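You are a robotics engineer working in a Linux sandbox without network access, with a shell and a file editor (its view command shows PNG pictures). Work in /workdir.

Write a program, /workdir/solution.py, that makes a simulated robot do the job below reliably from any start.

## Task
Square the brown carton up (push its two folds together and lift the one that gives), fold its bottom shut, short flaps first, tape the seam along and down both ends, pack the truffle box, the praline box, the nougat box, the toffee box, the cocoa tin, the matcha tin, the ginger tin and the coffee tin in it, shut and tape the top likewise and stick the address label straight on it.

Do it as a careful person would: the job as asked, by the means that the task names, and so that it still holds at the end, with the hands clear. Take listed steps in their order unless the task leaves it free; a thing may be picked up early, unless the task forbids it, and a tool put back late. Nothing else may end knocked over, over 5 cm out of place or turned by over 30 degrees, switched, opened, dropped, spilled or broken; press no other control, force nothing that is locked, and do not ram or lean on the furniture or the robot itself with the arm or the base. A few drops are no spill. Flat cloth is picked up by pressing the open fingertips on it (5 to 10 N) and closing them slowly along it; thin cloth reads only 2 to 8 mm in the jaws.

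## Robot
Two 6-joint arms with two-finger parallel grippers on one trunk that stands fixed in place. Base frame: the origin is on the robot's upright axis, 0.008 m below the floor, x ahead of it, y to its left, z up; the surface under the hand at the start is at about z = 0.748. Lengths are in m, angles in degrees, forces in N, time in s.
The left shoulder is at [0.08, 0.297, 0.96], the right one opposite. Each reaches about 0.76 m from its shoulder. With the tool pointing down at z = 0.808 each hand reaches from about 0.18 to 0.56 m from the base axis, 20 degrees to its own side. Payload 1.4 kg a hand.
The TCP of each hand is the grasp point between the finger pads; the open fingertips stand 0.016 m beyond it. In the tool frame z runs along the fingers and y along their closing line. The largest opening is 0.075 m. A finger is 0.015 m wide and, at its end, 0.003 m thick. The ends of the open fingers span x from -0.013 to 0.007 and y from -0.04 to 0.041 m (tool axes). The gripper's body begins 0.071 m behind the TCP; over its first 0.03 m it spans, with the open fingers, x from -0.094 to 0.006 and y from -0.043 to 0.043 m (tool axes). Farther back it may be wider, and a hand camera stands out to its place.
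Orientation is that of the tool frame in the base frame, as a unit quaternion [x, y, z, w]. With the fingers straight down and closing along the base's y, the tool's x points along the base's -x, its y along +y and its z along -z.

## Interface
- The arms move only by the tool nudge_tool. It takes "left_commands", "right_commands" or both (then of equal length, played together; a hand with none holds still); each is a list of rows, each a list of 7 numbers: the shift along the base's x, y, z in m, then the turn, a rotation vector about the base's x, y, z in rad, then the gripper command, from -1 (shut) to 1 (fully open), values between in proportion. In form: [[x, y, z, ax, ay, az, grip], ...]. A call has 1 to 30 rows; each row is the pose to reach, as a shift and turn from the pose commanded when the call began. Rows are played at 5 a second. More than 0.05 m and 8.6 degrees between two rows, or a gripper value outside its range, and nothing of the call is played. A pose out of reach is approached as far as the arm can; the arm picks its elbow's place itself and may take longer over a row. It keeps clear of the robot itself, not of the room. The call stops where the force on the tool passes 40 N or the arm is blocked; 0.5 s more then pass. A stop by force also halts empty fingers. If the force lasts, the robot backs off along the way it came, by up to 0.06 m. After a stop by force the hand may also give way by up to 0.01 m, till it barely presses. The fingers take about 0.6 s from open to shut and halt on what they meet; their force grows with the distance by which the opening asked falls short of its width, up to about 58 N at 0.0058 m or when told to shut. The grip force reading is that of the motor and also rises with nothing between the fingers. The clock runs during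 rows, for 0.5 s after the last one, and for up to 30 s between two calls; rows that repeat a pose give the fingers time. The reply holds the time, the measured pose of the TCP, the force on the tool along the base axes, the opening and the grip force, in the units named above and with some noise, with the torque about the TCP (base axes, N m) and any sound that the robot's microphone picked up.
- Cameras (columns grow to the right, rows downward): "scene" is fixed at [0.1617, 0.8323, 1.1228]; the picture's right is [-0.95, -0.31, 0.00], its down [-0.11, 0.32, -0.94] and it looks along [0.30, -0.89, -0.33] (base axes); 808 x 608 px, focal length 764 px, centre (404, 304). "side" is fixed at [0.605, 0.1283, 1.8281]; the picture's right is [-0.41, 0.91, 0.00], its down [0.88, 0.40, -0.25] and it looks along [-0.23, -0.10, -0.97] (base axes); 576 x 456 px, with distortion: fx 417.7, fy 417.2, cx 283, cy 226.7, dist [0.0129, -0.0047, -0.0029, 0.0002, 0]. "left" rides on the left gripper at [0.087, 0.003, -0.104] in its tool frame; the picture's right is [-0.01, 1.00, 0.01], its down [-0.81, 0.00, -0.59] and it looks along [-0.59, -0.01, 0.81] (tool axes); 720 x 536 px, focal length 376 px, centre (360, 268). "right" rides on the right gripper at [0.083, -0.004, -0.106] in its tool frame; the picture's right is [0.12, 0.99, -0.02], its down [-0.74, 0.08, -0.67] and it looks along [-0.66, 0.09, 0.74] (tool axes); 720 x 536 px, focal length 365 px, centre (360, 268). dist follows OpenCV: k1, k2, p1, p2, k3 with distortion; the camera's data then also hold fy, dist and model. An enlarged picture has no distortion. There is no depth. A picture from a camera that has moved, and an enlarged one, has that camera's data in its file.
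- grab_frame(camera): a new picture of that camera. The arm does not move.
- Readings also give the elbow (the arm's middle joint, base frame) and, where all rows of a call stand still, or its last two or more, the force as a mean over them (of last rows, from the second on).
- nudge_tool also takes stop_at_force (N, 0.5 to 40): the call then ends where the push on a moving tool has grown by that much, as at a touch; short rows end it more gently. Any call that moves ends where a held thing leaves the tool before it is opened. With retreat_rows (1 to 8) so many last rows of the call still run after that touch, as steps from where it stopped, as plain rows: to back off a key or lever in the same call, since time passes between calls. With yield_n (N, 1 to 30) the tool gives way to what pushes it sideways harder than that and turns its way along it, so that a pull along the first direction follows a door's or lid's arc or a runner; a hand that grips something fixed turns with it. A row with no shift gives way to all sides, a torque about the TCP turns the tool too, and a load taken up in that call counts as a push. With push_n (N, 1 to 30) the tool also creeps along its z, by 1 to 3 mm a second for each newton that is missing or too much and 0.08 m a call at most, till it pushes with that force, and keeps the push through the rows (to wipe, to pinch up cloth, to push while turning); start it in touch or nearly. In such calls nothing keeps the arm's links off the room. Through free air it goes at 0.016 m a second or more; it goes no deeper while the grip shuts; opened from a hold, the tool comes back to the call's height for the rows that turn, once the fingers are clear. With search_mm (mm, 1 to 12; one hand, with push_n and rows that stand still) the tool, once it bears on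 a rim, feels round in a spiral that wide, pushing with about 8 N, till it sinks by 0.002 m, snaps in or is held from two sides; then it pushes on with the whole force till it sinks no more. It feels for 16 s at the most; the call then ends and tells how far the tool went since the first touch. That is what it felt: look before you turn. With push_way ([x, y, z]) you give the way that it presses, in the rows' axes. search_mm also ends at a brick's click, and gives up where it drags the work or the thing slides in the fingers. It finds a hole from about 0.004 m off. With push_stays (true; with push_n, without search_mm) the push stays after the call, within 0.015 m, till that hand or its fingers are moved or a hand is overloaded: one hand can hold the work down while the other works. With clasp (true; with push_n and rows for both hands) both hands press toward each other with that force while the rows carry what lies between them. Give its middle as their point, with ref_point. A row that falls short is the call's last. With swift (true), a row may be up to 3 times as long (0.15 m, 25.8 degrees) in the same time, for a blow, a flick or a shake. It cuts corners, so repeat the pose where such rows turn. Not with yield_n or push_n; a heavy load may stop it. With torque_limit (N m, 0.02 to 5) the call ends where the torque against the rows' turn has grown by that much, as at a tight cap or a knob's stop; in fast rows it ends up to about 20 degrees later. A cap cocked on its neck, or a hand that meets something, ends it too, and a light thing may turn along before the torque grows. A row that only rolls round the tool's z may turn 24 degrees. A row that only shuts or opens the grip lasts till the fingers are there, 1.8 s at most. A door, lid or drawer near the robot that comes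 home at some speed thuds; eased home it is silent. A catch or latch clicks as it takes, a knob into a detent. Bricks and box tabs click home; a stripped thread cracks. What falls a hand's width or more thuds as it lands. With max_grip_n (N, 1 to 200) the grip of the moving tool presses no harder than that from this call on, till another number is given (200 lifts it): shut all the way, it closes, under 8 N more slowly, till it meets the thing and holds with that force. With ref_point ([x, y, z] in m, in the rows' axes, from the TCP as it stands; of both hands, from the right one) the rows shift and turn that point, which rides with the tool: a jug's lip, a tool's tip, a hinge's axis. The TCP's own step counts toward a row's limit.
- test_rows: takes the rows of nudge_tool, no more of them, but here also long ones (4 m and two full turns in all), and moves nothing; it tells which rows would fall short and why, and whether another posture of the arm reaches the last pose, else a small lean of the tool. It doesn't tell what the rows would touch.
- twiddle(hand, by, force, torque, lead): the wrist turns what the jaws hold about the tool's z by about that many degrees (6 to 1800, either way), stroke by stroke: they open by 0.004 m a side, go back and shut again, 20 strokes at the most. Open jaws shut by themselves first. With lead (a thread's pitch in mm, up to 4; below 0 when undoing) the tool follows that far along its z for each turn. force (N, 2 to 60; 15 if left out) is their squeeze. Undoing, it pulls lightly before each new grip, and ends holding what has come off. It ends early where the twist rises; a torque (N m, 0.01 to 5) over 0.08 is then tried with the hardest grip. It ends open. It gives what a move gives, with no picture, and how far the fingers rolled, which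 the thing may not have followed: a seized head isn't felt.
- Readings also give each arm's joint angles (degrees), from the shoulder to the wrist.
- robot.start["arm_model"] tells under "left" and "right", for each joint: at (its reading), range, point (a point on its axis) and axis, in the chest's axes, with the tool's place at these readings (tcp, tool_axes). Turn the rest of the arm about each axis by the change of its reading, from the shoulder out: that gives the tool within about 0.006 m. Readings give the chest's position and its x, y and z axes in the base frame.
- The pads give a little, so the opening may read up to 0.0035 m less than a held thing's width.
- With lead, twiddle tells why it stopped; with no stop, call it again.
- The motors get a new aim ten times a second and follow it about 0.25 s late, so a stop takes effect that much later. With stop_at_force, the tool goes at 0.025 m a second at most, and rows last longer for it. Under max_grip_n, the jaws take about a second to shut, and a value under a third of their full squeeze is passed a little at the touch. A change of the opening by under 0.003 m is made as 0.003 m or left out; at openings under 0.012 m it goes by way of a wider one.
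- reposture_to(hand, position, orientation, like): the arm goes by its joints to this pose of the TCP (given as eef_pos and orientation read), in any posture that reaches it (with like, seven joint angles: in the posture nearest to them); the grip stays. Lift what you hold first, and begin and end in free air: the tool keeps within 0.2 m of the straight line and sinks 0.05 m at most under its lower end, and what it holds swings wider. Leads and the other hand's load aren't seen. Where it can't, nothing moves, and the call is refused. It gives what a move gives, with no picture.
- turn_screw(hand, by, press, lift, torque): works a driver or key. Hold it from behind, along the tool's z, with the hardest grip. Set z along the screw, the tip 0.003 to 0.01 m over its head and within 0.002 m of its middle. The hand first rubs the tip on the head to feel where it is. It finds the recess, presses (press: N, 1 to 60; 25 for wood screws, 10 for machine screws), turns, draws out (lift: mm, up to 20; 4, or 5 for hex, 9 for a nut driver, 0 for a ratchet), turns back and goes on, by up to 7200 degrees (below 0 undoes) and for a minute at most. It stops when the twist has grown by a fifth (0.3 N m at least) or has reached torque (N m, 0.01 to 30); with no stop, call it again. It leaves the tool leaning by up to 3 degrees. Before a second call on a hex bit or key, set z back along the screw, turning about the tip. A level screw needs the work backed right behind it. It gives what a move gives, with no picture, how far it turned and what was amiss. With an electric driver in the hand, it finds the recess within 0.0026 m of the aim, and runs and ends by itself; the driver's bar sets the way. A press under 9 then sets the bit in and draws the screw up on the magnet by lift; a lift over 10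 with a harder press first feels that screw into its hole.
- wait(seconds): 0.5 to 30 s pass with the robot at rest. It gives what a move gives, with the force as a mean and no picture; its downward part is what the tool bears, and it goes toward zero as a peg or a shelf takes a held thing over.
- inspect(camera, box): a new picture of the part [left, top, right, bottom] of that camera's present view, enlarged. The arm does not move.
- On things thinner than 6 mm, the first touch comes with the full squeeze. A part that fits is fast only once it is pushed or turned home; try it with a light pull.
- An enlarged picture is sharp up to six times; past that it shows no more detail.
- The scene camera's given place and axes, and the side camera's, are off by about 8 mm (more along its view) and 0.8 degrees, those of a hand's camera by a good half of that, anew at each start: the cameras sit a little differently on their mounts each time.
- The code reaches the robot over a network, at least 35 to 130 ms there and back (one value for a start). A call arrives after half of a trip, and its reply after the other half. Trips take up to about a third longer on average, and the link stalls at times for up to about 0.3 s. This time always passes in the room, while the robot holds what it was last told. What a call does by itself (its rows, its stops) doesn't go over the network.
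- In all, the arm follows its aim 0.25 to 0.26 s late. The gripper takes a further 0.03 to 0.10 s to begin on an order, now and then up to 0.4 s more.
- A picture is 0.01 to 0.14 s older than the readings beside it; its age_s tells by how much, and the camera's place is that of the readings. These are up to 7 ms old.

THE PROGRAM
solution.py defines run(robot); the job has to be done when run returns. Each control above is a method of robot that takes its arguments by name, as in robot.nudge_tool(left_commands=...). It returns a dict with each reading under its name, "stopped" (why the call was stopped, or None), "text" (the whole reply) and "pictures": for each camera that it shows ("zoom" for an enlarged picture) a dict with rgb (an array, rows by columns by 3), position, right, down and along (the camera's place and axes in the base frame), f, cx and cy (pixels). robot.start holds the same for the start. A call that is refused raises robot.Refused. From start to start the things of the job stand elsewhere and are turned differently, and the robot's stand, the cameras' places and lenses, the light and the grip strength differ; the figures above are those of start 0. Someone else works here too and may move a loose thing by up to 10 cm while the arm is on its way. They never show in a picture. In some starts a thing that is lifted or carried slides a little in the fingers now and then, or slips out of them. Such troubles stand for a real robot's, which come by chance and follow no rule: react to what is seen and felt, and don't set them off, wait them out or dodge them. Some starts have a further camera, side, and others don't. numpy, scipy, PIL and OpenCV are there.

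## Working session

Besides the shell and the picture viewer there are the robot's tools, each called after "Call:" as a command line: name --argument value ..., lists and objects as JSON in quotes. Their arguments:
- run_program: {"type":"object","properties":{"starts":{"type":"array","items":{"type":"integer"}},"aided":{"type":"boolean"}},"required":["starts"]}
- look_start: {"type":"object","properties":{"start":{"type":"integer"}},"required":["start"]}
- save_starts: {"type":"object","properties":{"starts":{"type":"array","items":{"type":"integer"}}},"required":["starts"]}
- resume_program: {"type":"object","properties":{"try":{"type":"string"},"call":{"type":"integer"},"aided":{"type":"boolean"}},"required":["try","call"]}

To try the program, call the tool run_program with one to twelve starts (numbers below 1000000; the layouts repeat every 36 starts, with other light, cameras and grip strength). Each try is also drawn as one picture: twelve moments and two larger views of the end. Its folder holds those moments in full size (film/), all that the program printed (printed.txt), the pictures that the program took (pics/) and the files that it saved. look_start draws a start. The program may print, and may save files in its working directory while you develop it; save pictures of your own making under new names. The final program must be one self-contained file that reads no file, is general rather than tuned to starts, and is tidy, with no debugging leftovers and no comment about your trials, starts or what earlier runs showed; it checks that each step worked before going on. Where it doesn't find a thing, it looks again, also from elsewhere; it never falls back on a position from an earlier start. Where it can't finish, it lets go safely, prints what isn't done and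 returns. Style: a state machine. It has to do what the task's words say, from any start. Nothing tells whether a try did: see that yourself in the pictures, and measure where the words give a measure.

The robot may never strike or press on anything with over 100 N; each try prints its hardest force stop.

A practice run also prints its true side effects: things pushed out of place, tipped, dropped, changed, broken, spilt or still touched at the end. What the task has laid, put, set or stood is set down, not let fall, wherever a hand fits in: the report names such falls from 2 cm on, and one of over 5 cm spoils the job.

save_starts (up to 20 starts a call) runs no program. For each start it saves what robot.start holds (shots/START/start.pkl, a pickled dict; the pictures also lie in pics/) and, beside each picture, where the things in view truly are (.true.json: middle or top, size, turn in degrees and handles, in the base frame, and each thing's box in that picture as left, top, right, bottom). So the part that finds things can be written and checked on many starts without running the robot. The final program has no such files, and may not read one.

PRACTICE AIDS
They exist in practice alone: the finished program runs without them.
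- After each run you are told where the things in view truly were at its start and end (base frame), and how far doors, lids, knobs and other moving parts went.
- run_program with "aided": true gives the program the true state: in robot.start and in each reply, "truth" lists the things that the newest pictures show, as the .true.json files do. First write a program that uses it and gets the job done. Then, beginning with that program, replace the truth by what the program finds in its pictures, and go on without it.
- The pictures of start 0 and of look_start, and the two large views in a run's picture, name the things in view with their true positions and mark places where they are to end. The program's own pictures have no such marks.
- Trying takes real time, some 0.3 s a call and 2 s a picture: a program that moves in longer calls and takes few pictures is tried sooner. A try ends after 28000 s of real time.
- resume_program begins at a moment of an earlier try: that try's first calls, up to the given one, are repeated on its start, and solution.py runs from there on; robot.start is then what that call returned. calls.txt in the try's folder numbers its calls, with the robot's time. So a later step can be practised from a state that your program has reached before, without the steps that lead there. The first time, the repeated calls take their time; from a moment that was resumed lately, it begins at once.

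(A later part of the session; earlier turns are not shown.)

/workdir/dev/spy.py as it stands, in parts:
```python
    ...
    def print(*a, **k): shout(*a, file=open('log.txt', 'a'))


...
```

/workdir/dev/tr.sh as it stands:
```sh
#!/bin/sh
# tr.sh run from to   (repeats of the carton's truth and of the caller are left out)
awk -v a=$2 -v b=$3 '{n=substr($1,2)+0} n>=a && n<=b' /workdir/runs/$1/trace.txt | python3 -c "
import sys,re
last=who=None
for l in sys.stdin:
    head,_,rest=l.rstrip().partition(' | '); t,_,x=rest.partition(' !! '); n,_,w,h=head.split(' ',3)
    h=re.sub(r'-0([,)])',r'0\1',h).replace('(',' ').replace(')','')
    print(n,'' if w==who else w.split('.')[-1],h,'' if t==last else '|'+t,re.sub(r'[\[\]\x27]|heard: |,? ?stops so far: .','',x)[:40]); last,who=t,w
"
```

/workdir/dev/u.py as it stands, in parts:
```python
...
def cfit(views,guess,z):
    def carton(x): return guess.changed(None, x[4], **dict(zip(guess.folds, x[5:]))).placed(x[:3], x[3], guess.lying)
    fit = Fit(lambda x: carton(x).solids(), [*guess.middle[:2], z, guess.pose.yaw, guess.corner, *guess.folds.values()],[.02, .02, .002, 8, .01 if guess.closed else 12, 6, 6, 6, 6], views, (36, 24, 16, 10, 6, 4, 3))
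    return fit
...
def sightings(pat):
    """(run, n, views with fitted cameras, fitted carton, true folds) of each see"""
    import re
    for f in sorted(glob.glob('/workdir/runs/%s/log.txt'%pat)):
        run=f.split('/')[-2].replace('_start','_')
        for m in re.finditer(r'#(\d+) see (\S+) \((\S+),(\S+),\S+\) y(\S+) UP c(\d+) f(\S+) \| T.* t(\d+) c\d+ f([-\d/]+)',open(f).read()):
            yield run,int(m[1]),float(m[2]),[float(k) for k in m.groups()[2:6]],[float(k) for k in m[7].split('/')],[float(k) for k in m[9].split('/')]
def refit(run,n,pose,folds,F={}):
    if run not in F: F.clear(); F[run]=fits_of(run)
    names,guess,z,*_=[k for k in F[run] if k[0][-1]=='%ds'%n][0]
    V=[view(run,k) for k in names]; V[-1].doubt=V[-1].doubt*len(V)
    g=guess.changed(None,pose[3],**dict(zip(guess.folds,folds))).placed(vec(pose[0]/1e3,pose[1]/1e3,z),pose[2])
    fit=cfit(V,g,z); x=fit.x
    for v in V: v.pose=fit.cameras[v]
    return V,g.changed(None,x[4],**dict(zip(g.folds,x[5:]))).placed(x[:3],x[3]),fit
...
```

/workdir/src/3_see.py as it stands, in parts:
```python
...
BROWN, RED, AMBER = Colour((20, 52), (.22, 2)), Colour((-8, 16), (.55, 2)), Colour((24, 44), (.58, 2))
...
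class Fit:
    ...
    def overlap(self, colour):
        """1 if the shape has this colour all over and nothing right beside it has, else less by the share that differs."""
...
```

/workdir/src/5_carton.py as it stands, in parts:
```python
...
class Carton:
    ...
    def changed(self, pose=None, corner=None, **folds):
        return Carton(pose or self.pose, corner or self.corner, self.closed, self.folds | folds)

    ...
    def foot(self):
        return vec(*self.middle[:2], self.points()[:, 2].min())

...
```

```bash
cd /workdir; grep -n "^def " dev/u.py; sed -n '/^def sightings/,$p' dev/u.py; cat dev/spy.py
```

```text
7:def start_of(n): return pickle.load(open(f'/workdir/shots/{n}/start.pkl','rb'))
8:def arms_of(n):
10:def survey_views(n, arms, names=None, run='059'):
17:def truth_of(n): return pickle.load(open(f'/workdir/runs/059_start{n}/truth.pkl','rb'))
18:def grid(ims, cols, path='/tmp/g.png'):
22:def drawn(found, w=400, crop=False):
31:def show(fits, cols=3, w=500, crop=False):
33:def calibrated(n):
41:def state(run,n=None):
43:def view(run,name):
45:def why(arm,pose,blocks,opening=.045,hand=None):
49:def unfolded(v,c,px=2000):
57:def truths(run):
62:def inside(run, calls, n0=None):
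74:def labels(run, a, b):
81:def stows(run):
93:def fits_of(run):
100:def cfit(views,guess,z):
104:def jumps(run):
118:def bends(run,side):
132:def packed(run,n):
135:def placings(run):
146:def tape_checks(pat):
152:def end_patch(job,views,side,px=1100):
156:def true_c(job,truth,guess):
158:def sightings(pat):
165:def refit(run,n,pose,folds,F={}):
173:def cropped(v,c,w=400):
def sightings(pat):
    """(run, n, views with fitted cameras, fitted carton, true folds) of each see"""
    import re
    for f in sorted(glob.glob('/workdir/runs/%s/log.txt'%pat)):
        run=f.split('/')[-2].replace('_start','_')
        for m in re.finditer(r'#(\d+) see (\S+) \((\S+),(\S+),\S+\) y(\S+) UP c(\d+) f(\S+) \| T.* t(\d+) c\d+ f([-\d/]+)',open(f).read()):
            yield run,int(m[1]),float(m[2]),[float(k) for k in m.groups()[2:6]],[float(k) for k in m[7].split('/')],[float(k) for k in m[9].split('/')]
def refit(run,n,pose,folds,F={}):
    if run not in F: F.clear(); F[run]=fits_of(run)
    names,guess,z,*_=[k for k in F[run] if k[0][-1]=='%ds'%n][0]
    V=[view(run,k) for k in names]; V[-1].doubt=V[-1].doubt*len(V)
    g=guess.changed(None,pose[3],**dict(zip(guess.folds,folds))).placed(vec(pose[0]/1e3,pose[1]/1e3,z),pose[2])
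    fit=cfit(V,g,z); x=fit.x
    for v in V: v.pose=fit.cameras[v]
    return V,g.changed(None,x[4],**dict(zip(g.folds,x[5:]))).placed(x[:3],x[3]),fit
def cropped(v,c,w=400):
    p=v.project(c.changed(right=0).points()); m=(p.max(0)+p.min(0))/2; r=max(p.max(0)-p.min(0))*.52
    return cv2.resize(cv2.getRectSubPix(np.ascontiguousarray(v.rgb[:,:,::-1]),(int(2*r),int(2*r)),tuple(map(float,m))),(w,w),interpolation=cv2.INTER_CUBIC)


# ================================================================ development layer
import glob, io, os, pickle, time, traceback
np.set_printoptions(precision=3, suppress=True, linewidth=170)


def dumps(x):
    class P(pickle.Pickler):
        def persistent_id(s, o):
            if isinstance(o, type) and globals().get(o.__name__) is o and o.__name__ != 'Counter':
                return o.__name__
            if isinstance(o, Colour):
                return next((k for k in ('BROWN', 'RED', 'AMBER', 'NAVY', 'DARK', 'WHITE', 'CREAM') if globals()[k] is o), None)
    f = io.BytesIO(); P(f, 4).dump(x); return f.getvalue()


def load(path):
    class U(pickle.Unpickler):
        def persistent_load(s, k): return globals()[k]
    return U(open(path, 'rb')).load()


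shout = print
if '__file__' not in globals() or 'dev' not in __file__:
    def print(*a, **k): shout(*a, file=open('log.txt', 'a'))


def mm(v): return '(' + ','.join('%.0f' % (k * 1e3) for k in v) + ')'


class Spy(Job):
    LOUD, doubts = (), 0

    def __init__(s, robot):
        s.n, s.truth, s.G, s.t, s.cpu = 0, {}, Pose(), 0, time.process_time()
        s.note(robot.start)
        super().__init__(robot)

    def note(s, r):
        s.t = r.get('time', s.t)
        s.truth.update({t['name']: dict(t, n=s.n) for t in r.get('truth') or []})

    def call(s, name, **k):
        s.n += 1
        r = super().call(name, **k); s.note(r)
        if name == 'nudge_tool':
            s.extra += [l for l in r['text'].split('\n') if not (l.startswith(('left_', 'right_', 'chest', 'time', 'stops so far')) or 'joints allow' in l)]
            open('truths.pkl', 'ab').write(pickle.dumps((s.n, s.truth, [(a.q, a.width, a.force, a.nominal.solve(Pose(a.command.p + k[a.name + '_commands'][-1][:3], Rotation.from_rotvec(k[a.name + '_commands'][-1][3:6]).as_matrix() @ a.command.R))[0] + a.errors[:6] if a.name + '_commands' in k else None, a.bias) for a in s.arms])))
        return r

    def play(s, rows, **k):
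        s.extra = []
        stopped = super().play(rows, **k)
        who = [f.name for f in traceback.extract_stack()[:-1] if f.name not in ('play', 'go', 'call', 'follow', 'move', 'approach')][-2:]
        line = '#%d %.0fs %s ' % (s.n, s.t, '.'.join(who)) + ' '.join(
            '%s%s e%s F%s w%.0f' % (a.name[0], mm(a.pose @ a.aim.at - Z * (s.table.z if s.table else 0)), mm(-a.lag()), mm(a.force / 1e3), a.width * 1e3)
            for a in rows) + ' | ' + s.carton_truth() + (' !! %s %s' % (stopped or '', s.extra) if s.extra or stopped else '')
        open('trace.txt', 'a').write(line + '\n')
        if stopped or any('rip' not in e for e in s.extra): print('  !!', s.n, '.'.join(who), stopped, [e[:90] for e in s.extra])
        return stopped

    def true_carton(s):
        T, c = s.truth, s.carton
        if c is None or 'brown carton back wall' not in T: return None
        middle = s.G @ ((vec(*T['brown carton']['centre']) + T['brown carton back wall']['centre']) / 2)
        flaps = [t for k, t in T.items() if k.endswith('flap')]
        yaw = c.pose.yaw + wrap(T['brown carton']['yaw'] + s.G.yaw - c.pose.yaw, 180)
        c = c.placed(vec(*middle[:2], s.table.z), yaw, c.lying)
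        near = {k: min(flaps, key=lambda t: norm(s.G @ vec(*t['pivot']) - c.hinge(k)[0].p)) for k in c.folds}
        return middle, yaw, T['brown carton']['tilt'], T['brown carton left wall']['now'], {k: t['now'] for k, t in near.items()}, near

    def carton_truth(s):
        try:
            middle, yaw, tilt, corner, folds, _ = s.true_carton()
            return 'T%s y%.0f t%.0f c%.0f f%s' % (mm(middle - Z * s.table.z), yaw, tilt, corner, '/'.join('%.0f' % f for f in folds.values())) + '?' * (s.n - min(s.truth[k]['n'] for k in ('brown carton', 'brown carton back wall', 'brown carton left wall')) > 3)
        except Exception:
            return ''

    def look(s, arm=None):
        view = super().look(arm); view.name = '%d%s' % (s.n, arm.name[0] if arm else 's')
        d = dict(view.__dict__, rgb=cv2.imencode('.png', view.rgb, [cv2.IMWRITE_PNG_COMPRESSION, 1])[1], arm=arm and arm.name)
        os.makedirs('v', exist_ok=True); open('v/%s.pkl' % view.name, 'wb').write(dumps((d, s.truth)))
        return view

    def calibrate(s):
        views = super().calibrate()
        t = s.truth.get('brown carton')
        if t:
            s.G = flat(s.carton.foot, s.carton.pose.yaw) @ flat((vec(*t['centre']) + s.truth['brown carton back wall']['centre']) / 2 * (1, 1, 0) + Z * t['foot_top_z'][0], t['yaw']).inv()
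            print('gauge', mm(s.G @ s.carton.foot - s.carton.foot), '%.1f' % s.G.yaw)
        return views

    def true_pose(s, thing):
        t = s.truth.get({'tape gun': 'red tape gun', 'label feeder': 'address label'}.get(thing.name, thing.name))
        return t and flat(s.G @ vec(*t['centre']), t.get('yaw', 0) + s.G.yaw + 90 * (thing is s.feeder))

    def compare(s, thing, limit=0):
        t = s.true_pose(thing)
        if t and thing.pose:
            d, a = (thing.pose.p - t.p)[:2], 0 if isinstance(thing, Tin) else wrap(thing.pose.yaw - t.yaw, 90 if isinstance(thing, Box) else 360)
            if norm(d) > limit or abs(a) > limit * 1e3: print('  #%d %s off %s %.0f' % (s.n, thing.name, mm(d), a))

    def find(s, thing, views):
        r = super().find(thing, views)
        s.compare(thing, .008) if r else print('  not found', thing.name)
        return r

    def confirm(s, thing, arm):
        try: return super().confirm(thing, arm)
        finally: s.compare(thing, .004)

    def fit_carton(s, views, guess):
        r = super().fit_carton(views, guess)
        open('fits.pkl', 'ab').write(dumps(([v.name for v in views], guess, s.table.z, s.G, s.truth, s.state)))
        s.fitted = max(getattr(s, 'fitted', (0, 0, 0)), (s.n, *r[:2]), key=lambda k: k[:2])
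        return r

    def seen(s, tag):
        _, share, c = s.fitted
        print('  #%d %s %.2f %s y%.0f %s c%.0f f%s | %s' % (s.n, tag, share, mm(c.middle - Z * s.table.z), c.pose.yaw, 'LY' if c.lying else 'UP', c.corner,
                                                          '/'.join('%.0f' % f for f in c.folds.values()), s.carton_truth()))

    def see_carton(s, *others):
        try: return super().see_carton(*others)
        finally: s.seen('see')

    def confirm_carton(s, *a):
        try: return super().confirm_carton(*a)
        except Trouble:
            s.seen('CONF'); raise

    def gun_slip(s):
        r = super().gun_slip(); open('slips.pkl', 'ab').write(dumps((s.n, s.right.pose, s.right.grip))); print('  #%d slip %.1f' % (s.n, r * 1e3)); return r

    def bare_spots(s):
        r = super().bare_spots(); print('  #%d bare %d facing %.2f' % (s.n, r, unit(s.right.pose @ s.mounts[s.right].p - s.carton.hinge('right')[0].p) @ s.carton.pose.R[:, 0])); return r

    def course(s):
        print('  places', [mm(p.foot[:2]) + '%.0f' % p.pose.yaw for p in s.places]); return super().course()

    def step(s):
        was = s.state
        super().step(); s.keep()
        print('= %s -> %s #%d %.0fs cpu%.0f' % (was, s.state, s.n, s.t, time.process_time() - s.cpu), flush=True)
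        if UNTIL(s): s.state = None

    def keep(s):
        robot, s.robot = s.robot, None
        open('s%d.pkl' % s.n, 'wb').write(dumps(s)); s.robot = robot
        open('index.txt', 'a').write('%d %.2f %.4f %.4f\n' % (s.n, s.t, *s.left.read_pose.p[:2]))


def resumed(robot):
    r = robot.start
    for path in sorted(glob.glob('/workdir/runs/*/index.txt'), reverse=True):
        for l in open(path):
            n, t, x, y = map(float, l.split())
            if abs(t - r["time"]) < 25 and abs(x - r["left_eef_pos"][0]) + abs(y - r["left_eef_pos"][1]) < .03 and n in np.atleast_1d(RESUME):
                job = load(os.path.dirname(path) + '/s%d.pkl' % n); job.robot, job.cpu = robot, time.process_time(); job.note(r); job.heard = []
                for a in job.arms:
                    was = a.read_pose; a.read(r)
                    if norm(was.p - a.read_pose.p) > .003: a.restart(); a.adrift = True
                print('resumed', path[14:-10], n)
                return job
    raise Exception('no state %s %s' % (r['time'], r['left_eef_pos']))


def run(robot):
    job = resumed(robot) if robot.start['time'] > 1 else Spy(robot)
    HOOK(job)
    job.run()
    shout('done', job.done, dict(job.failures), job.n)


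def HOOK(job): pass
def UNTIL(job): return False
RESUME = 0
```

```bash
cd /workdir; cat src/8_moving.py
```

```text
# ---------------------------------------------------------------- moving things about

def gap_to(points, radii, blocks):
    return min((block.distance(points) - radii).min() for block in blocks)


def zone_of(*parts, wider=0.):
    """Balls (x, y, z, radius) for the room that cartons and steps take."""
    return np.vstack([np.column_stack([part.swept[0][0], part.swept[1] - .02]) if isinstance(part, Step)
                      else np.pad(part.points(), ((0, 0), (0, 1)), constant_values=.008 + wider) for part in parts])


def between(a, b, share, lift=0.):
    """The carton part of the way from one rest to another, with its lowest edge so high over the table."""
    yaw, roll = a.pose.yaw + wrap(b.pose.yaw - a.pose.yaw) * share, 90 * (a.lying + (int(b.lying) - a.lying) * share)
    carton = a.changed(tip_at(a.middle + (b.middle - a.middle) * share, rot(Z, yaw) @ rot(X, roll), vec(0, 0, -WALL / 2)))
    return a.changed(carton.pose + Z * (a.foot[2] + lift - carton.foot[2]))


class Mover(Cell):
    """Takes, carries and puts down the goods, the gun and the carton."""

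    def __init__(self, robot):
        super().__init__(robot)
        self.gun_home, self.gun_turned, self.places, self.reserved, self.blocked = None, False, [], NOWHERE, Counter()

    def grid(self, xs, ys, step=.02):
        points = np.array([(x, y, self.table.z) for x in np.arange(*xs, step) for y in np.arange(*ys, step)])
        return points[self.table.inside(points) > 0]

    def surroundings(self):
        """What the carton and the hands have to keep clear of; the goods can be put aside."""
        return self.fixed() + (self.gun.blocks() if self.gun_turned and not self.right.held else [])

    def room_for(self, carton):
        points = carton.points()
        return min((self.table.inside(points).min() + .035) / .04, gap_to(points, 0, self.surroundings()[1:] + ROBOT) / .025, 1)

    def in_the_way(self, zone):
        return [thing for thing in self.loose() if gap_to(zone[:, :3], zone[:, 3], thing.blocks()) < .008]

    def by_distance(self, things):
        return sorted(things, key=lambda thing: norm(thing.pose.p - self.left.chain.base))

    def make_room(self, zone):
        """Put aside whatever stands in a zone. Tells whether there was any."""
        things = self.in_the_way(zone)
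        for thing in self.by_distance(things):
            if thing is self.gun:
                self.turn_gun(zone)
            else:
                self.shift_good(thing, zone)
        return bool(things)

    def grasp(self, thing, step, opening, force):
        arm = step.arm
        self.approach(step, opening=opening)
        slip = self.confirm(thing, arm)
        above, there = (aim.within(slip) for aim in step.aims)
        self.go({arm: [above, there]}, speed=.07, hold=1)
        self.settle(arm, tolerance=.002, tries=3)
        check(norm(arm.lag()) < .007, f'the hand does not get down to the {thing.name}')
        self.jaws(arm, 0, hold=5, max_grip_n=force)
        check(thing.WIDTHS[0] < arm.width < thing.WIDTHS[1], f'the {thing.name} is not in the jaws')
        arm.held, arm.grip = thing, thing.pose.inv() @ there.pose

    def lift(self, arm):
        self.back_off({arm: Z * .04 - arm.aim.pose.R[:, 2] * .015}, .06)
        check(arm.width > arm.held.WIDTHS[0], f'the {arm.held.name} slipped from the jaws')

    def lower(self, step):
        """Bring what a hand holds down along a step, until it rests. A gun that has sagged in the jaws touches early."""
        arm = step.arm
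        self.go({arm: [*step.aims[1:-1], step.aims[-1] + Z * .007]}, speed=.08, hold=1)
        if arm.lag()[2] > -.011:
            self.settle(arm, tries=2)
        elif arm.held is not self.gun:
            self.go({arm: step.aims[-2::-1]})
            raise Trouble(f'something lies where the {arm.held.name} is to go')
        self.go({arm: step.aims[-1].exerting(-Z * (arm.held.WEIGHT + .8))}, speed=.03, hold=1)

    def release(self, arm, opening):
        thing, pose = arm.held, arm.pose @ arm.grip.inv()
        thing.pose, arm.held = flat((*pose.p[:2], self.table.z), pose.yaw), None
        self.go({arm: arm.aim.exerting(opening=opening)}, hold=3)

    def put_down(self, step, opening):
        self.approach(step)
        self.lower(step)
        self.release(step.arm, opening)
        self.back_off({step.arm: Z * .07})

    # the goods

    def picking(self, good, tilt, short=0., askew=False, least=0.):
        return picking_plan(good.square, tilt, short, askew).best(self.left, good.pose, self.blocks(good), None, least)

    def take_good(self, good, step):
        askew = good.square and abs(wrap(bearing(step.aims[1].pose.R[:, 1]) - good.pose.yaw, 90)) > 5
        self.grasp(good, step, Arm.FULL if askew else .064, 10)

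    def drag_good(self, good):
        arm, top = self.left, good.pose.p + Z * (2 * Good.ON_SIDE.p[2] if good.lying else Good.HEIGHT)
        step = dragging_plan().best(arm, flat(top, bearing(top - arm.chain.base)), self.blocks(good))
        check(step.merit > 0, f'the hand cannot get at the {good.name}')
        self.approach(step, opening=0)
        slip = self.confirm(good, arm) @ top - top
        above, on, near = (aim + slip for aim in step.aims)
        self.go({arm: [above, on]}, speed=.04, hold=2)
        self.go({arm: [near, near.exerting() + Z * .03]}, speed=.03, hold=1)
        self.relocate(good, arm, good.pose + (near.pose.p - on.pose.p) * .9)

    def shift_good(self, good, zone=NOWHERE):
        """Put a good where it is handy and out of the way, upright if that can be. One too far to grip is drawn nearer."""
        arm = self.left
        step = righting_plan().best(arm, good.pose, self.blocks(good), None, .2) if good.lying else Step()
        if step.merit > 0:
            self.take_good(good, step)
            arm.grip, good.lying = Good.ON_SIDE.inv() @ arm.grip, False
        else:
            grip = pick_best([(1 - tilt / 100 - short * 15, (tilt, short, not good.lying)) for tilt in (0, 15, 30, 40, 47) for short in (0, .007)],
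                             lambda grip, least: self.picking(good, *grip, max(least, .15)).merit)
            if not grip:
                return self.drag_good(good)
            self.take_good(good, self.picking(good, *grip))
        self.lift(arm)
        self.set_good_aside(zone)

    def set_good_aside(self, zone=NOWHERE):
        arm, blocks, spots = self.left, self.blocks(), self.grid((.2, .66), (-.1, .75), .015)
        off = np.abs(np.linalg.norm((spots - arm.chain.base)[:, :2], axis=1) - .35)
        free = np.min([block.distance(spots + Z * .02) for block in blocks[1:] + ROBOT], 0)
        worth = np.min([(free - .036) / .03, (self.table.inside(spots) - .035) / .02, (self.clearance(zone)(spots) - .044) / .02], 0)
        worth = np.clip(worth, 0, 1) * np.maximum(1 - (off / .14) ** 2, .25 - off)
        worth *= np.clip((self.clearance(self.reserved)(spots) - .03) / .025, .4, 1)
        plan = Plan([(arm.held.lying * abs(yaw - 180) / 30, [Aim(flat(Z * z, yaw) @ arm.grip) for z in (.05, 0)])
                     for yaw in range(0, 360, 15)], .064)
        spot = pick_best([(w, flat(spot, bearing(spot - arm.chain.base))) for w, spot in zip(worth, spots) if w > 0],
                         lambda spot, least: plan.best(arm, spot, blocks, None, least).merit)
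        check(spot, f'there is no room to put the {arm.held.name} aside')
        self.put_down(plan.best(arm, spot, blocks), min(arm.width + .018, Arm.FULL))

    def clearance(self, zone):
        """A function that tells how far points on the table are from the low part of a zone."""
        free, origin = np.ones(CELLS.shape[:2], np.uint8), CELLS[0, 0, :2]
        for x, y, _, radius in (zone[zone[:, 2] - zone[:, 3] < self.table.z + .08] - (*origin, 0, 0)) / CELL:
            cv2.circle(free, (round(y), round(x)), round(radius), 0, -1)
        far = cv2.distanceTransform(free, cv2.DIST_L2, 5) * CELL
        return lambda points: far[tuple(np.moveaxis(np.clip((points[..., :2] - origin) / CELL + .5, 0, vec(*far.shape) - 1).astype(int), -1, 0))]

    # the tape gun

    def gun_step(self, pose, reverse, cartons=()):
        return gun_plan(reverse).best(self.right, pose, self.blocks(self.gun) + [block for carton in cartons for block in carton.blocks()])

    def take_gun(self, reverse):
        step = self.gun_step(self.gun.pose, reverse)
        check(step.merit > 0, 'the hand cannot get at the tape gun')
        self.grasp(self.gun, step, .045, 200)
        self.gun_home = self.gun_home or self.gun.pose
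        self.lift(self.right)

    def gun_slip(self):
        """How far the roller of the gun in the hand is seen to be from where it was gripped."""
        arm, view = self.right, self.look(self.right)
        hand, roller = arm.pose, arm.grip.inv() @ Gun.ROLLER
        fit = max((Fit(lambda x: self.gun.solids(hand @ twist(x) @ arm.grip.inv()), (0, 0, 0, 0, sag, 0), (.003, .001, .003, .01, .12, .01),
                       [view], (40, 28, 18, 12, 8, 5, 4, 3)) for sag in (0, -.1, .1)), key=lambda fit: fit.share)
        return norm(twist(fit.x) @ roller - roller)

    def nudge_gun(self):
        """Push the gun ahead until the hand has room at its handle."""
        arm, gun = self.right, self.gun
        far = next((far for far in (.02, .03, .04, .05, .06, .08) if self.gun_step(gun.pose @ Pose(X * (far - .008)), False).merit > .3), None)
        step = nudging_plan(far).best(arm, gun.pose, self.blocks(gun)) if far else Step()
        check(step.merit > 0, 'the hand cannot get at the tape gun')
        self.approach(step, opening=0)
        slip = self.confirm(gun, arm)
        self.gun_home = self.gun_home or gun.pose
        _, behind, ahead = (aim.within(slip) for aim in step.aims)
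        self.go({arm: [behind, ahead.exerting(gun.pose.R[:, 0] * 2)]}, speed=.04, hold=1)
        self.settle(arm, tolerance=.004, tries=1)
        self.back_off({arm: Z * .06 - gun.pose.R[:, 0] * .02})
        self.relocate(gun, arm, gun.pose @ Pose(X * far))

    def gun_spot(self, zone, grips):
        """A free place for the gun in which the hand reaches it with these grips."""
        blocks, gun, choices = self.blocks(self.gun)[1:] + ROBOT, self.gun, []
        handles, needed, wanted = self.grid((.16, .6), (-.8, .1), .015), self.clearance(zone), self.clearance(self.reserved)
        for yaw in range(-180, 180, 8):
            R = rot(Z, yaw)
            places = handles - R @ vec(-.03, 0, 0)
            reach = np.min([self.right.chain.solve_all(places + R @ grip.p + Z * z, np.tile(R @ grip.R, (len(places), 1, 1)))[1]
                            for grip in map(gun_grip, grips) for z in (0, .06)], 0)
            places, reach = places[reach > 4], reach[reach > 4]
            centres = places[:, None] + gun.BALLS[:, :3] @ R.T
            free = np.min([(block.distance(centres) - gun.BALLS[:, 3]).min(1) for block in blocks], 0)
            worth = np.min([np.minimum(reach / 16, 1), (free - .004) / .02, (self.table.inside(centres[:, :15]).min(1) - .01) / .03,
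                            ((needed(centres) - gun.BALLS[:, 3]).min(1) - .012) / .025], 0)
            worth *= np.clip((wanted(centres) - gun.BALLS[:, 3]).min(1) / .025, .3, 1)
            worth *= 1 - np.linalg.norm(places - gun.pose.p, axis=1) * .4 - (places[:, 1] + .8) * .4
            choices += [(w, Pose(place, R)) for w, place in zip(worth, places) if w > 0]
        return pick_best(choices, lambda pose, _: min(self.gun_step(pose, reverse, self.places).merit for reverse in grips))

    def turn_gun(self, zone=NOWHERE):
        """Lay the gun where it can be taken either way round, or at least out of the way."""
        turned = self.gun_spot(zone, (False, True))
        spot = turned or self.gun_spot(zone, (False,))
        check(spot, 'there is no room to lay the tape gun')
        ahead, reverse = (self.gun_step(self.gun.pose, reverse).merit > .1 for reverse in (False, True))
        reverse = bool(reverse and turned and not ahead)
        if not ahead and not reverse:
            self.nudge_gun()
        self.take_gun(reverse)
        self.lay_gun(spot)
        self.gun_turned = bool(turned)

    def home_for_gun(self, carton):
        """The gun's own place, or one close by that the hand has more room at, and its merit with the carton here."""
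        blocks, column = self.fixed() + carton.blocks(), [Block(flat(carton.foot, carton.pose.yaw), (LONG / 2, SHORT / 2, 1))]

        def merit(pose, least=0.):
            balls = self.gun.balls(pose)
            room = min(gap_to(balls[:, :3], balls[:, 3], column) / .04, gap_to(balls[:, :3], balls[:, 3], blocks[1:]) / .01)
            return min(room, gun_plan(False).best(self.right, pose, blocks, None, least).merit) if room > least else 0

        pose = pick_best([(1 - norm((x, y)) * 20 - abs(turn) / 50, self.gun_home @ flat((x, y, 0), turn)) for x, y, turn in product(
            (-.01, 0, .01, .02, .03), (-.01, 0, .01), (-16, -8, 0, 8, 16))], merit, .6)
        return pose, merit(pose) if pose else 0

    def lay_gun(self, pose):
        arm = self.right
        self.put_down(Step(1, arm, [Aim(pose @ arm.grip + Z * z) for z in (.045, 0)], arm.hand()), .045)

    # the carton

    def carrying(self, carton, goal, least=0.):
        """The best pinch of a flap by which the carton gets to a goal, and the carton on that way."""
        leads = (20, 20, 20, 20, 16, 10, 0) if carton.lying else (0,) * 5
        shares = np.linspace(0, 1, len(leads))
        stages = [between(carton, goal, share, .008 * carton.lying * (0 < share < 1)) for share in shares]
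        blocks, frames = self.surroundings(), [stage.pose for stage in stages[:1] + stages]
        room = min(min(gap_to(stage.points(), 0, blocks[1:] + ROBOT) for stage in stages[1:]) / .015, 1)
        if room <= least:
            return Step(), stages
        step = finest(pinch_plan(side, round(carton.corner), leads).best(arm, frames, blocks, None, least)
                      for arm in self.arms for side in (('back',) if carton.lying else SIDES + ENDS * carton.closed)
                      if abs(carton.folds[side]) < 25)
        step.merit = min(step.merit, room)
        return step, stages

    def goal_toward(self, carton, target):
        """Where to stand the carton next: at the target if one carry gets it there, else as near as can be."""
        choices = [(1 - abs(wrap(yaw - carton.pose.yaw)) / 900, (target.foot, yaw)) for yaw in (target.pose.yaw, target.pose.yaw + 180)]
        choices += [(.45 - norm(foot - target.foot) - abs(wrap(yaw - target.pose.yaw, 180)) / 500, (foot, yaw))
                    for foot in self.grid((.28, .58), (-.2, .2), .04) for yaw in carton.pose.yaw + np.arange(-60, 61, 20)]

        def merit(choice, least):
            goal = carton.placed(*choice)
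            room = self.room_for(goal)
            return room if room <= least else min(room, self.carrying(carton, goal, least)[0].merit)

        choice = pick_best(choices, merit, .7)
        return choice and carton.placed(*choice)

    def fit_for_standing(self, carton, target, least=0.):
        """How well a lying carton can be stood up, at best right at the target."""
        goals = ((1, target.foot, target.pose.yaw), (.7, carton.foot + carton.pose.R[:, 2] * .03, carton.pose.yaw))
        return max(worth * self.carrying(carton, carton.placed(foot, yaw), least)[0].merit for worth, foot, yaw in goals)

    def sliding(self, start, goal, least=0.):
        frames = [flat(carton.foot, carton.pose.yaw) for carton in (between(start, goal, share) for share in (0, 0, 0, 0, .25, .5, .75, 1))]
        blocks = self.table.blocks(.011) + self.surroundings()[1:]
        shape = round(start.corner), start.lying, start.closed, *(round(fold / 45) * 45 for fold in start.folds.values())
        return [sliding_plan(arm.side, *shape).best(arm, frames, blocks, None, least) for arm in self.arms]

    def sliding_goal(self, start, fitness, scope=1):
        """The nearest place that is fit, to which both hands can slide the carton."""
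        def merit(choice, least):
            goal = start.placed(*choice, start.lying)
            value = self.room_for(goal)
            if value > least:
                value = min(value, fitness(goal, least))
            return min(value, *(step.merit * 1.5 for step in self.sliding(start, goal, least / 1.5))) if value > least else value

        choice = pick_best([(1 - (norm(foot - start.foot) * 2 + abs(turn) / 150) / scope, (foot, start.pose.yaw + turn))
                            for foot in self.grid((.34, .56), (-.16, .2), .03 * scope) for turn in range(-30 * scope, 16, 15)], merit, .6)
        check(choice, 'there is no room to slide the carton to')
        return start.placed(*choice, start.lying)

    def next_rest(self, carton, target, care=1.):
        """Where the carton goes next on its way to a target, and the steps and stages of that move."""
        if carton.lying and self.fit_for_standing(carton, target) < .4 * care:
            goal = self.sliding_goal(carton, lambda goal, least: self.fit_for_standing(goal, target, least / .75) * .75)
            return goal, self.sliding(carton, goal), [between(carton, goal, share) for share in (.3, .6, 1)]
        goal = self.goal_toward(carton, target)
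        check(goal, 'the hands cannot carry the carton from where it is')
        step, stages = self.carrying(carton, goal)
        return goal, [step], stages[1:]

    def slide(self, goal):
        """Take the carton between both hands and slide it over the table."""
        steps = self.sliding(self.carton, goal)
        check(min(step.merit for step in steps) > 0, 'the hands cannot slide the carton')
        self.make_room(zone_of(*steps, goal, between(self.carton, goal, .5)))
        self.approach(*steps, opening=0)
        self.confirm_carton()
        self.carton, self.likely = goal, [self.carton]
        self.go({step.arm: step.aims[1:4] for step in steps}, speed=.04, hold=1)
        self.go({step.arm: step.aims[4:] for step in steps}, speed=.05, spin=15, hold=1)
        self.back_off({arm: -goal.pose.R[:, 0] * arm.side * .025 + Z * .01 for arm in self.arms})

    def pinch(self, *steps):
        self.approach(*steps, opening=.045)
        self.confirm_carton()
        self.go({step.arm: step.aims[1] for step in steps}, speed=.06, hold=1)
        self.settle(*(step.arm for step in steps), tolerance=.003)
        for step in steps:
            self.jaws(step.arm, 0, hold=4, max_grip_n=200)
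            check(step.arm.width < .008, 'the flap is not in the jaws')

    def unpinch(self, *arms):
        self.go({arm: arm.aim.exerting(opening=.035) for arm in arms}, hold=3)
        self.back_off({arm: Z * .03 - arm.aim.pose.R[:, 2] * .03 for arm in arms}, .06)

    def carry_toward(self, target, care):
        """Take the carton by a flap and stand it at the target, or else bring it nearer to that."""
        goal, steps, stages = self.next_rest(self.carton, target, care)
        if goal.lying:
            return self.slide(goal)
        step, = steps
        self.make_room(zone_of(step, *stages))
        self.pinch(step)
        self.carton, self.likely = goal.facing(target.pose.yaw), [self.carton]
        stopped = self.go({step.arm: step.aims[2:]}, speed=.07, spin=20, hold=2)
        self.settle(step.arm, tolerance=.004, tries=1)
        self.unpinch(step.arm)
        check(not stopped, f'the carton was not carried all the way: {stopped}')
```

```bash
cd /workdir; dev/q <<'E'
from u import *
for run,n,side in (('093_40',233,'right'),('093_47',820,'front'),('093_50',880,'back')):
    k=[k for k in sightings(run.replace('_','_start')) if k[1]==n][0]
    V,c,fit=refit(run,n,k[3],k[4])
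    print(run,n,k[4],k[5])
    for f in (0,15,30,45,60,75):
        t=time.time(); fit=cfit(V,c.changed(**{side:f}),c.foot[2])
        print('  ',f,np.round(fit.x[5:]),'ov %.3f sh %.3f q %.3f count %.0f'%(fit.overlap(BROWN),fit.share,fit.overlap(BROWN)+.4*fit.share,fit.count),'%.1fs'%(time.time()-t))
E
dev/tr.sh 093_start40 205 234
```

```text
093_40 233 [66.0, 1.0, -5.0, 0.0] [37.0, -0.0, -5.0, 1.0]
   0 [ 0.  1. -5.  0.] ov 0.937 sh 0.572 q 1.166 count 313 0.2s
   15 [15.  1. -5.  0.] ov 0.946 sh 0.563 q 1.172 count 310 0.2s
   30 [39.  1. -4.  1.] ov 0.986 sh 0.698 q 1.265 count 371 0.2s
   45 [39.  1. -5.  0.] ov 0.986 sh 0.690 q 1.262 count 371 0.2s
   60 [61.  1. -5.  0.] ov 0.954 sh 0.604 q 1.196 count 325 0.2s
   75 [75.  1. -5.  0.] ov 0.952 sh 0.642 q 1.209 count 327 0.2s
093_47 820 [93.0, 93.0, 43.0, -1.0] [95.0, 95.0, 25.0, -3.0]
   0 [93. 93.  1. -2.] ov 0.887 sh 0.462 q 1.072 count 220 0.2s
   15 [93. 93. 25. -2.] ov 0.911 sh 0.611 q 1.155 count 278 0.2s
   30 [93. 93. 26. -2.] ov 0.911 sh 0.604 q 1.152 count 274 0.2s
   45 [93. 93. 43. -2.] ov 0.892 sh 0.521 q 1.101 count 219 0.2s
   60 [93. 93. 61. -2.] ov 0.878 sh 0.533 q 1.091 count 220 0.2s
   75 [93. 93. 75. -2.] ov 0.876 sh 0.504 q 1.078 count 218 0.2s
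093_50 880 [93.0, 93.0, 44.0, 43.0] [92.0, 91.0, 43.0, -3.0]
   0 [93. 93. 44. -5.] ov 0.936 sh 0.641 q 1.193 count 260 0.2s
   15 [93. 93. 43. -3.] ov 0.937 sh 0.598 q 1.176 count 243 0.2s
   30 [93. 93. 44. 30.] ov 0.869 sh 0.468 q 1.056 count 192 0.2s
   45 [93. 93. 44. 44.] ov 0.827 sh 0.461 q 1.012 count 190 0.2s
   60 [93. 93. 44. 60.] ov 0.807 sh 0.488 q 1.003 count 187 0.2s
   75 [93. 93. 44. 75.] ov 0.810 sh 0.556 q 1.033 count 189 0.1s
#205 jaws r 511,-187,219 e 0,1,-3 F -3,-1,0 w2 |T(421,-109,132) y-44 t90 c77 f-0/-0/-5/1? 
#206 true_up l 489,-64,233 e 3,-3,3 F -5,2,0 w2 r 441,-239,219 e 5,0,-3 F 1,0,2 w2 |T(420,-112,133) y-89 t90 c135 f1/-0/-5/1? 
#207  l 482,-64,232 e 3,-1,3 F 4,-2,2 w2 r 518,-206,220 e 1,1,-1 F -5,-1,0 w2 |T(420,-111,132) y-46 t90 c94 f0/-0/-5/1? 
#208 unpinch l 481,-64,232 e 3,-1,3 F 0,1,0 w35 r 518,-206,220 e 1,1,-1 F -2,0,-1 w34  
#209 back_off l 464,-50,274 e 1,-3,-6 F -4,3,-3 w35 r 509,-214,275 e 0,2,-3 F -8,0,-5 w34  
#210 travel l 364,83,287 e 1,1,-4 F -1,1,-1 w74 r 297,-199,286 e 2,1,1 F 1,1,1 w74 |T(432,-127,132) y-46 t90 c94 f0/-0/-5/1 
#214 travel r 522,-196,273 e -1,0,0 F 2,0,2 w0  
#218 bend r 520,-197,256 e -3,-1,-2 F 2,1,2 w0 |T(432,-127,132) y-45 t90 c93 f-0/-0/-5/1? 
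#219  r 516,-192,254 e 1,-5,-3 F 2,-1,9 w0 |T(432,-127,132) y-45 t90 c93 f3/-0/-5/1? 
#220  r 509,-186,253 e 2,-6,-1 F 2,-2,10 w0 |T(432,-127,132) y-45 t90 c93 f10/-0/-5/1? 
#221  r 505,-175,252 e 4,-3,4 F 2,-1,9 w0 |T(433,-126,132) y-45 t90 c89 f15/-0/-5/1? 
#222  r 495,-162,246 e 1,3,6 F 1,-1,9 w0 |T(434,-125,132) y-45 t90 c89 f26/-0/-5/1? 
#223  r 491,-154,241 e 2,6,11 F 0,0,9 w0 |T(435,-124,132) y-45 t90 c89 f34/-0/-5/1? 
#224  r 468,-155,175 e -19,3,-33 F 1,1,1 w0 |T(440,-144,132) y-42 t90 c88 f37/-0/-5/1 
#225  r 484,-157,184 e -3,1,-5 F -2,-1,0 w0  
#226  r 486,-158,170 e -1,0,-1 F 1,1,0 w0  
#227  r 487,-158,152 e 0,-1,0 F -1,0,1 w0  
#228  r 487,-158,133 e 0,-1,0 F 1,0,1 w0  
#229  r 487,-159,272 e 0,-1,0 F -2,-2,-2 w0  
#230 travel l 364,84,290 e -1,0,-2 F -1,0,0 w74 r 299,-199,286 e 2,0,0 F 1,0,0 w75  
#234 travel r 367,-54,272 e -2,-2,0 F 1,0,1 w0 |T(440,-144,132) y-42 t90 c88 f37/-0/-5/1? 
```

```bash
cd /workdir; sed -n '1,6p;18,32p;93,131p' dev/u.py; dev/tr.sh 093_start50 832 846;  dev/tr.sh 093_start47 796 818
```

```text
import os; os.environ['OPENBLAS_NUM_THREADS']='1'
import glob, pickle, time, json, sys
from PIL import Image
for f in sorted(glob.glob('/workdir/src/[0-9]*.py')): exec(compile(open(f).read(), f, 'exec'))
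np.set_printoptions(precision=3, suppress=True, linewidth=170)
SURVEYED=[1,2,4,7,9,10,11,13,14,15,16,17]
def grid(ims, cols, path='/tmp/g.png'):
    h=max(i.shape[0] for i in ims); w=max(i.shape[1] for i in ims)
    ims=[np.pad(i,((0,h-i.shape[0]),(0,w-i.shape[1]),(0,0))) for i in ims]; ims+=[ims[0]*0]*(-len(ims)%cols)
    cv2.imwrite(path,np.vstack([np.hstack(ims[i:i+cols]) for i in range(0,len(ims),cols)]))
def drawn(found, w=400, crop=False):
    m,off,pl=found; v=m.view; im=v.rgb[:,:,::-1]; o=np.zeros(2)
    if crop:
        c=(m.pixels.max(0)+m.pixels.min(0))/2; r=max((m.pixels.max(0)-m.pixels.min(0))*(.5,.67))+15; o=c-(r,r*.75)
        im=cv2.getRectSubPix(np.ascontiguousarray(im),(int(2*r),int(1.5*r)),tuple(map(float,c))); o=c-(np.array(im.shape[1::-1])-1)/2
    s=w/im.shape[1]; im=cv2.resize(im,None,fx=s,fy=s,interpolation=cv2.INTER_AREA if s<1 else cv2.INTER_CUBIC)
    for p,f,t in zip((m.pixels-o+.5)*s-.5,off,pl):
        cv2.circle(im,tuple(np.round(p*8).astype(int).tolist()),9,(0,255,0) if t>.4 and abs(f)<1.5 else (0,0,255) if t>.4 else (255,0,0),-1,cv2.LINE_AA,3)
    cv2.putText(im,getattr(v,'name',''),(3,14),0,.5,(0,255,255),1); return im
def show(fits, cols=3, w=500, crop=False):
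    grid([drawn(f,w,crop) for fit in (fits if isinstance(fits,list) else [fits]) for f in fit.found],cols)
def fits_of(run):
    class U(pickle.Unpickler):
        def persistent_load(s,k): return globals()[k]
    f=open('/workdir/runs/%s_start%s/fits.pkl'%tuple(run.split('_')),'rb'); out=[]
    while True:
        try: out.append(U(f).load())
        except EOFError: return out
def cfit(views,guess,z):
    def carton(x): return guess.changed(None, x[4], **dict(zip(guess.folds, x[5:]))).placed(x[:3], x[3], guess.lying)
    fit = Fit(lambda x: carton(x).solids(), [*guess.middle[:2], z, guess.pose.yaw, guess.corner, *guess.folds.values()],[.02, .02, .002, 8, .01 if guess.closed else 12, 6, 6, 6, 6], views, (36, 24, 16, 10, 6, 4, 3))
    return fit
def jumps(run):
    job=state(run); T=truths(run); last={}
    W={int(l.split()[0][1:]):l.split()[2] for l in open('/workdir/runs/%s_start%s/trace.txt'%tuple(run.split('_')))}
    for n in sorted(T):
        t,a=T[n]
        for k,v in t.items():
            if not k.endswith(('box','tin','gun','label')) or v['n']!=n: continue
            c=job.G@vec(*v['centre']); H=[arm.chain.pose(x[0]) for arm,x in zip(job.arms,a)]; i=int(norm(H[1].p-c)<norm(H[0].p-c)); d=norm(H[i].p-c)
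            up=v['foot_top_z'][0]+job.G.p[2]-job.table.z>.02; rel=H[i].inv()@c
            if k in last:
                n0,c0,d0,up0,rel0=last[k]
                if not up and not up0 and norm(c-c0)>.012: print(run,n0,n,W.get(n),k,'moved',mm(c-c0),'hand at %.0f->%.0f'%(d0*1e3,d*1e3))
                if up and up0 and max(d,d0)<(.09 if 'gun' in k else .025) and norm(rel-rel0)>.005 and 'label' not in k: print(run,n0,n,W.get(n),k,'slid',mm(rel-rel0))
            last[k]=(n,c,d,up,rel)
def bends(run,side):
    T=truths(run); job=state(run); L=[l.split() for l in open('/workdir/runs/%s_start%s/trace.txt'%tuple(run.split('_')))]
    seq=[]
    for l in L+[['#0','','']]:
        n=int(l[0][1:])
        if l[2]=='fold.bend':
            job.truth=T[n][0]; m,yaw,_,_,f,_=job.true_carton(); i=int(l[3][0]=='r'); C=flat(m+Z*WALL/2,yaw).inv(); p=C@job.arms[i].chain.pose(T[n][1][i][0])
            seq.append((n,p,f,l[3][0]))
        elif seq:
            y=(seq[0][1]@TIP)[1]
            if (y>.06 if side=='back' else y<-.06):
                s=np.sign(y); p=seq[0][1]
                print(run,seq[0][0],seq[0][3],'x%.0f'%((p@TIP)[0]*1e3),'z',np.round(p.R[:2,2]*57).astype(int),'cam',np.round(p.R[:2,0]*(1,s),1),' '.join('%.0f:%.0f,%.0f'%(f[side],((p@TIP)[1]*s-.08+.08*sin(f[side]))*1e3,((p@TIP)[2]-.08*cos(f[side]))*1e3) for n,p,f,_ in seq[:-1]))
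            seq=[]
#832 travel l 389,76,264 e -1,4,-1 F -1,1,0 w75 r 415,-244,256 e 1,1,-1 F 5,1,2 w75 |T(490,-118,53) y-46 t90 c88 f92/92/43/-4 
#836 travel l 557,-56,200 e 0,3,2 F 3,0,0 w26  
#837 settle l 559,-60,197 e 1,0,-1 F 4,-2,0 w0  
#841 bend l 552,-54,165 e -6,6,-19 F 3,-2,0 w0  
#842  l 515,-29,87 e -35,39,-97 F 1,1,1 w0 |T(488,-118,53) y-45 t90 c88 f92/92/43/-2 
#843  l 535,-63,79 e -8,11,-103 F 3,0,0 w0 |T(488,-119,53) y-45 t90 c88 f92/92/43/-2 
#844  l 525,-70,72 e -10,11,-107 F 4,-2,0 w0 |T(481,-121,53) y-39 t90 c88 f92/92/43/-2? 
#845  l 511,-67,112 e -16,21,-61 F 3,1,0 w0 |T(474,-122,53) y-35 t90 c88 f92/92/43/-2? 
#846  l 513,-82,130 e -8,13,-36 F 4,-1,-2 w0 |T(471,-128,53) y-35 t90 c88 f92/92/43/-2? 
#796 crease r 391,-86,146 e -1,-2,-4 F 0,-1,-1 w74 |T(494,-129,52) y-45 t90 c88 f95/95/-0/-3 
#797 travel l 416,63,273 e -1,0,-1 F 4,-2,3 w75 r 403,-250,247 e 1,1,-1 F 2,1,1 w74  
#801 travel r 438,-192,199 e -1,-1,1 F -1,-2,-1 w0 |T(494,-129,52) y-45 t90 c88 f95/95/-0/-3? 
#802 settle r 439,-190,198 e 1,1,0 F -1,-1,-1 w0  
#806 bend r 437,-192,182 e -1,-1,-2 F -3,-2,1 w0  
#807  r 438,-186,177 e -6,0,-7 F -3,-4,10 w0 |T(494,-129,52) y-45 t90 c88 f95/95/2/-3? 
#808  r 444,-180,176 e -7,0,-6 F -5,-3,10 w0 |T(494,-129,52) y-45 t90 c88 f95/95/8/-3? 
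#809  r 451,-174,174 e -7,-3,-5 F -6,-2,10 w0 |T(494,-129,52) y-45 t90 c88 f95/95/15/-3? 
#810  r 466,-160,165 e 0,4,-9 F 0,0,7 w0 |T(495,-128,52) y-45 t90 c88 f95/95/32/-3? 
#811  r 467,-162,165 e -5,-4,-1 F -6,-2,2 w0  
#812  r 486,-155,166 e 8,-2,10 F -10,-5,1 w0 |T(515,-119,52) y-42 t90 c88 f95/95/30/-3? 
#813  r 489,-150,144 e 10,1,10 F -1,-1,5 w0 |T(516,-117,52) y-42 t90 c88 f95/95/44/-3? 
#814  r 478,-156,121 e -2,-5,0 F 0,0,7 w0 |T(520,-114,52) y-42 t90 c88 f95/95/50/-3? 
#815  r 477,-158,116 e -3,-8,9 F -1,-2,8 w0 |T(520,-113,52) y-42 t90 c88 f95/95/52/-3? 
#816  r 481,-153,199 e 1,-3,1 F -3,-1,-1 w0 |T(529,-103,52) y-48 t90 c88 f95/95/25/-3? 
#817 travel l 418,54,274 e -1,-1,-1 F -1,2,-2 w75 r 401,-185,282 e 1,1,-1 F 3,1,1 w75 |T(529,-103,52) y-48 t90 c88 f95/95/25/-3 
```

```bash
cd /workdir; sed -n '1,175p' src/2_rig.py
```

```text
# ---------------------------------------------------------------- moving the arms

class Trouble(Exception):
    """A step did not work."""


class Aim:
    """A way point: tool pose, the force to exert at a tool point there, and the jaws' opening (None: as before)."""

    def __init__(self, pose, force=(0, 0, 0), opening=None, at=TIP):
        self.pose, self.force, self.opening, self.at = pose, np.array(force, float), opening, at

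    def __add__(self, shift):
        return Aim(self.pose + shift, self.force, self.opening, self.at)

    def exerting(self, force=(0, 0, 0), opening=None):
        return Aim(self.pose, force, opening, self.at)

    def within(self, frame):
        return Aim(frame @ self.pose, frame.R @ self.force, self.opening, self.at)

    def toward(self, other, s):
        pose = self.pose.toward(other.pose, s)
        start, end = self.pose @ other.at, other.pose @ other.at
        return Aim(tip_at(start + (end - start) * s, pose.R, other.at), self.force + (other.force - self.force) * s,
                   other.opening, other.at)


class Arm:
    FULL = .075
    MOST = np.radians([5, 5, 5, 14, 14, 8])

    def __init__(self, name, model, reading):
        self.name, self.model, self.chest = name, model, Pose(reading['chest position'])
        self.chain = self.nominal = Chain(model, self.chest)
        self.side, self.errors = np.sign(self.chain.base[1]), np.zeros(15)
        self.held, self.grip, self.busy, self.adrift = None, None, False, False
        self.read(reading)
        self.opening = self.width
        self.restart()

    def calibrate(self, errors):
        """Take these errors into account: six joint offsets, the base's shift, the camera's shift and turn."""
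        q = self.solve(self.aim.pose)[0] + errors[:6] - self.errors[:6]
        self.errors, self.chain = errors, Chain(self.model, self.chest + errors[6:9])
        self.aim = Aim(self.chain.pose(q), self.aim.force, None, self.aim.at)

    def camera(self, read_q, mount, errors=None):
        """Where the hand's camera truly is at these joint readings."""
        errors = self.errors if errors is None else errors
        return self.nominal.pose(read_q + errors[:6]) @ mount @ twist(errors[9:]) + errors[6:9]

    def read(self, reading):
        key = self.name + '_'
        self.read_pose = Pose(reading[key + 'eef_pos'], Rotation.from_quat(reading[key + 'orientation']).as_matrix())
        self.read_q = self.nominal.solve(self.read_pose)[0]
        self.force = np.array(reading.get(key + 'mean force', reading[key + 'ft_force']))
        self.width, self.squeeze = reading[key + 'gripper_width'], reading[key + 'gripper_force']

    def restart(self):
        """After a stop the arm is told to stay where it is."""
        self.command, self.aim = self.read_pose, Aim(self.pose)
        self.relax()

    def relax(self):
        self.bias, self.shift = np.zeros(6), np.zeros(3)

    @property
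    def q(self):
        return self.read_q + self.errors[:6]

    @property
    def pose(self):
        return self.chain.pose(self.q)

    def solve(self, pose):
        return self.chain.solve(pose)

    def reach(self, pose):
        return self.solve(pose)[1]

    def hand(self, opening=None):
        balls = hand_balls(self.width if opening is None else opening)
        return np.vstack([balls, self.held.balls(self.grip.inv())]) if self.held else balls

    def balls(self, Q=None, hand=None):
        """The room that the other arm has to leave to this one."""
        centres, radii = self.chain.balls(self.q if Q is None else Q, self.hand() if hand is None else hand)
        return centres, radii + .02 * (np.arange(len(radii)) < len(self.chain.link) + len(hand_balls(0)))

    def row(self, aim):
        """The command that brings the soft arm, with its offsets, to an aim."""
        q = self.solve(aim.pose + self.shift)[0]
        forces = [(aim.force, aim.pose @ aim.at)]
        if self.held:
            forces.append((Z * self.held.WEIGHT, aim.pose @ self.grip.inv() @ self.held.BALANCE))
        strain = self.chain.strain(q, forces)
        return self.nominal.pose(np.clip(q + strain + self.bias - self.errors[:6], *(self.chain.limits + (.02, -.02)).T))

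    def lag(self):
        """How far the tool's working point is from its aim."""
        return self.aim.pose @ self.aim.at - self.pose @ self.aim.at

    def correct(self):
        """Add to the joints' commands what they fell short by."""
        change = self.solve(self.aim.pose)[0] - self.q
        self.bias = (self.bias + change) / max(np.abs((self.bias + change) / self.MOST).max(), 1)

    def urge(self, shift):
        """Shift the commands from now on, without changing the aims."""
        self.shift = (self.shift + shift) / max(norm(self.shift + shift) / .04, 1)


class Rig:
    """Both arms and the cameras."""

    def __init__(self, robot, model):
        self.robot, self.heard = robot, []
        self.left, self.right = self.arms = [Arm(name, model[name], robot.start) for name in ('left', 'right')]

    def other(self, arm):
        return self.right if arm is self.left else self.left

    def call(self, name, **arguments):
        try:
            reply = getattr(self.robot, name)(**arguments)
        except self.robot.Refused as refusal:
            raise Trouble(f'{name} was refused: {refusal}')
        self.heard += [line[7:] for line in reply['text'].split('\n') if line.startswith('heard: ')]
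        if 'left_eef_pos' in reply:
            for arm in self.arms:
                arm.read(reply)
        return reply

    def play(self, rows, **options):
        """Play rows of aims, equally many for each arm. Returns why it stopped early, or None."""
        lists = {}
        for arm, aims in rows.items():
            lists[arm], opening, least = [], arm.opening, min(arm.reach(arm.pose), 0) - 1
            for aim in aims:
                if arm.reach(aim.pose) < least:
                    raise Trouble(f'the {arm.name} hand does not reach {np.round(aim.pose.p, 3)}')
                opening = opening if aim.opening is None else aim.opening
                lists[arm].append((arm.row(aim), opening, aim))
        steps = [{arm: (arm.command, arm.opening, arm.aim) for arm in lists}]
        for row in zip(*lists.values()):
            last, row = steps[-1], dict(zip(lists, row))
            n = max(int(max(norm(row[a][0].p - last[a][0].p) / .048, angle(row[a][0].R, last[a][0].R) / 8.3)) for a in row)
            steps += [{a: (last[a][0].toward(row[a][0], (i + 1) / (n + 1)), *row[a][1:]) for a in row} for i in range(n + 1)]
        return self.send(steps[1:], options)

    def send(self, steps, options):
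        """Send rows of (command, opening, aim). Card that springs away from open jaws stops a call, but is no reason to end."""
        while steps:
            part, arms = steps[:30], list(steps[0])
            for arm in arms:
                self.anchor(arm)
            commands = {arm.name + '_commands': [
                [*map(float, step[arm][0].p - arm.command.p), *map(float, rotvec(step[arm][0].R @ arm.command.R.T)),
                 float(np.clip(2 * step[arm][1] / Arm.FULL - 1, -1, 1))] for step in part] for arm in arms}
            reply = self.call('nudge_tool', **commands, **options)
            stopped = reply['stopped'] or ('out of reach' if 'out of reach' in reply['text'] else None)
            loss = re.search(r'row (\d+) \((left|right) hand\): the held thing left', stopped or '')
            part = part[:max(int(loss[1]), 1)] if loss else part
            for arm in arms:
                (arm.command, arm.opening, arm.aim), arm.adrift = part[-1][arm], arm.adrift or bool(stopped)
            if stopped and not (loss and getattr(self, loss[2]).opening > .005):
                for arm in arms:
                    arm.restart()
                return stopped
            steps = steps[len(part):]
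        return None
```

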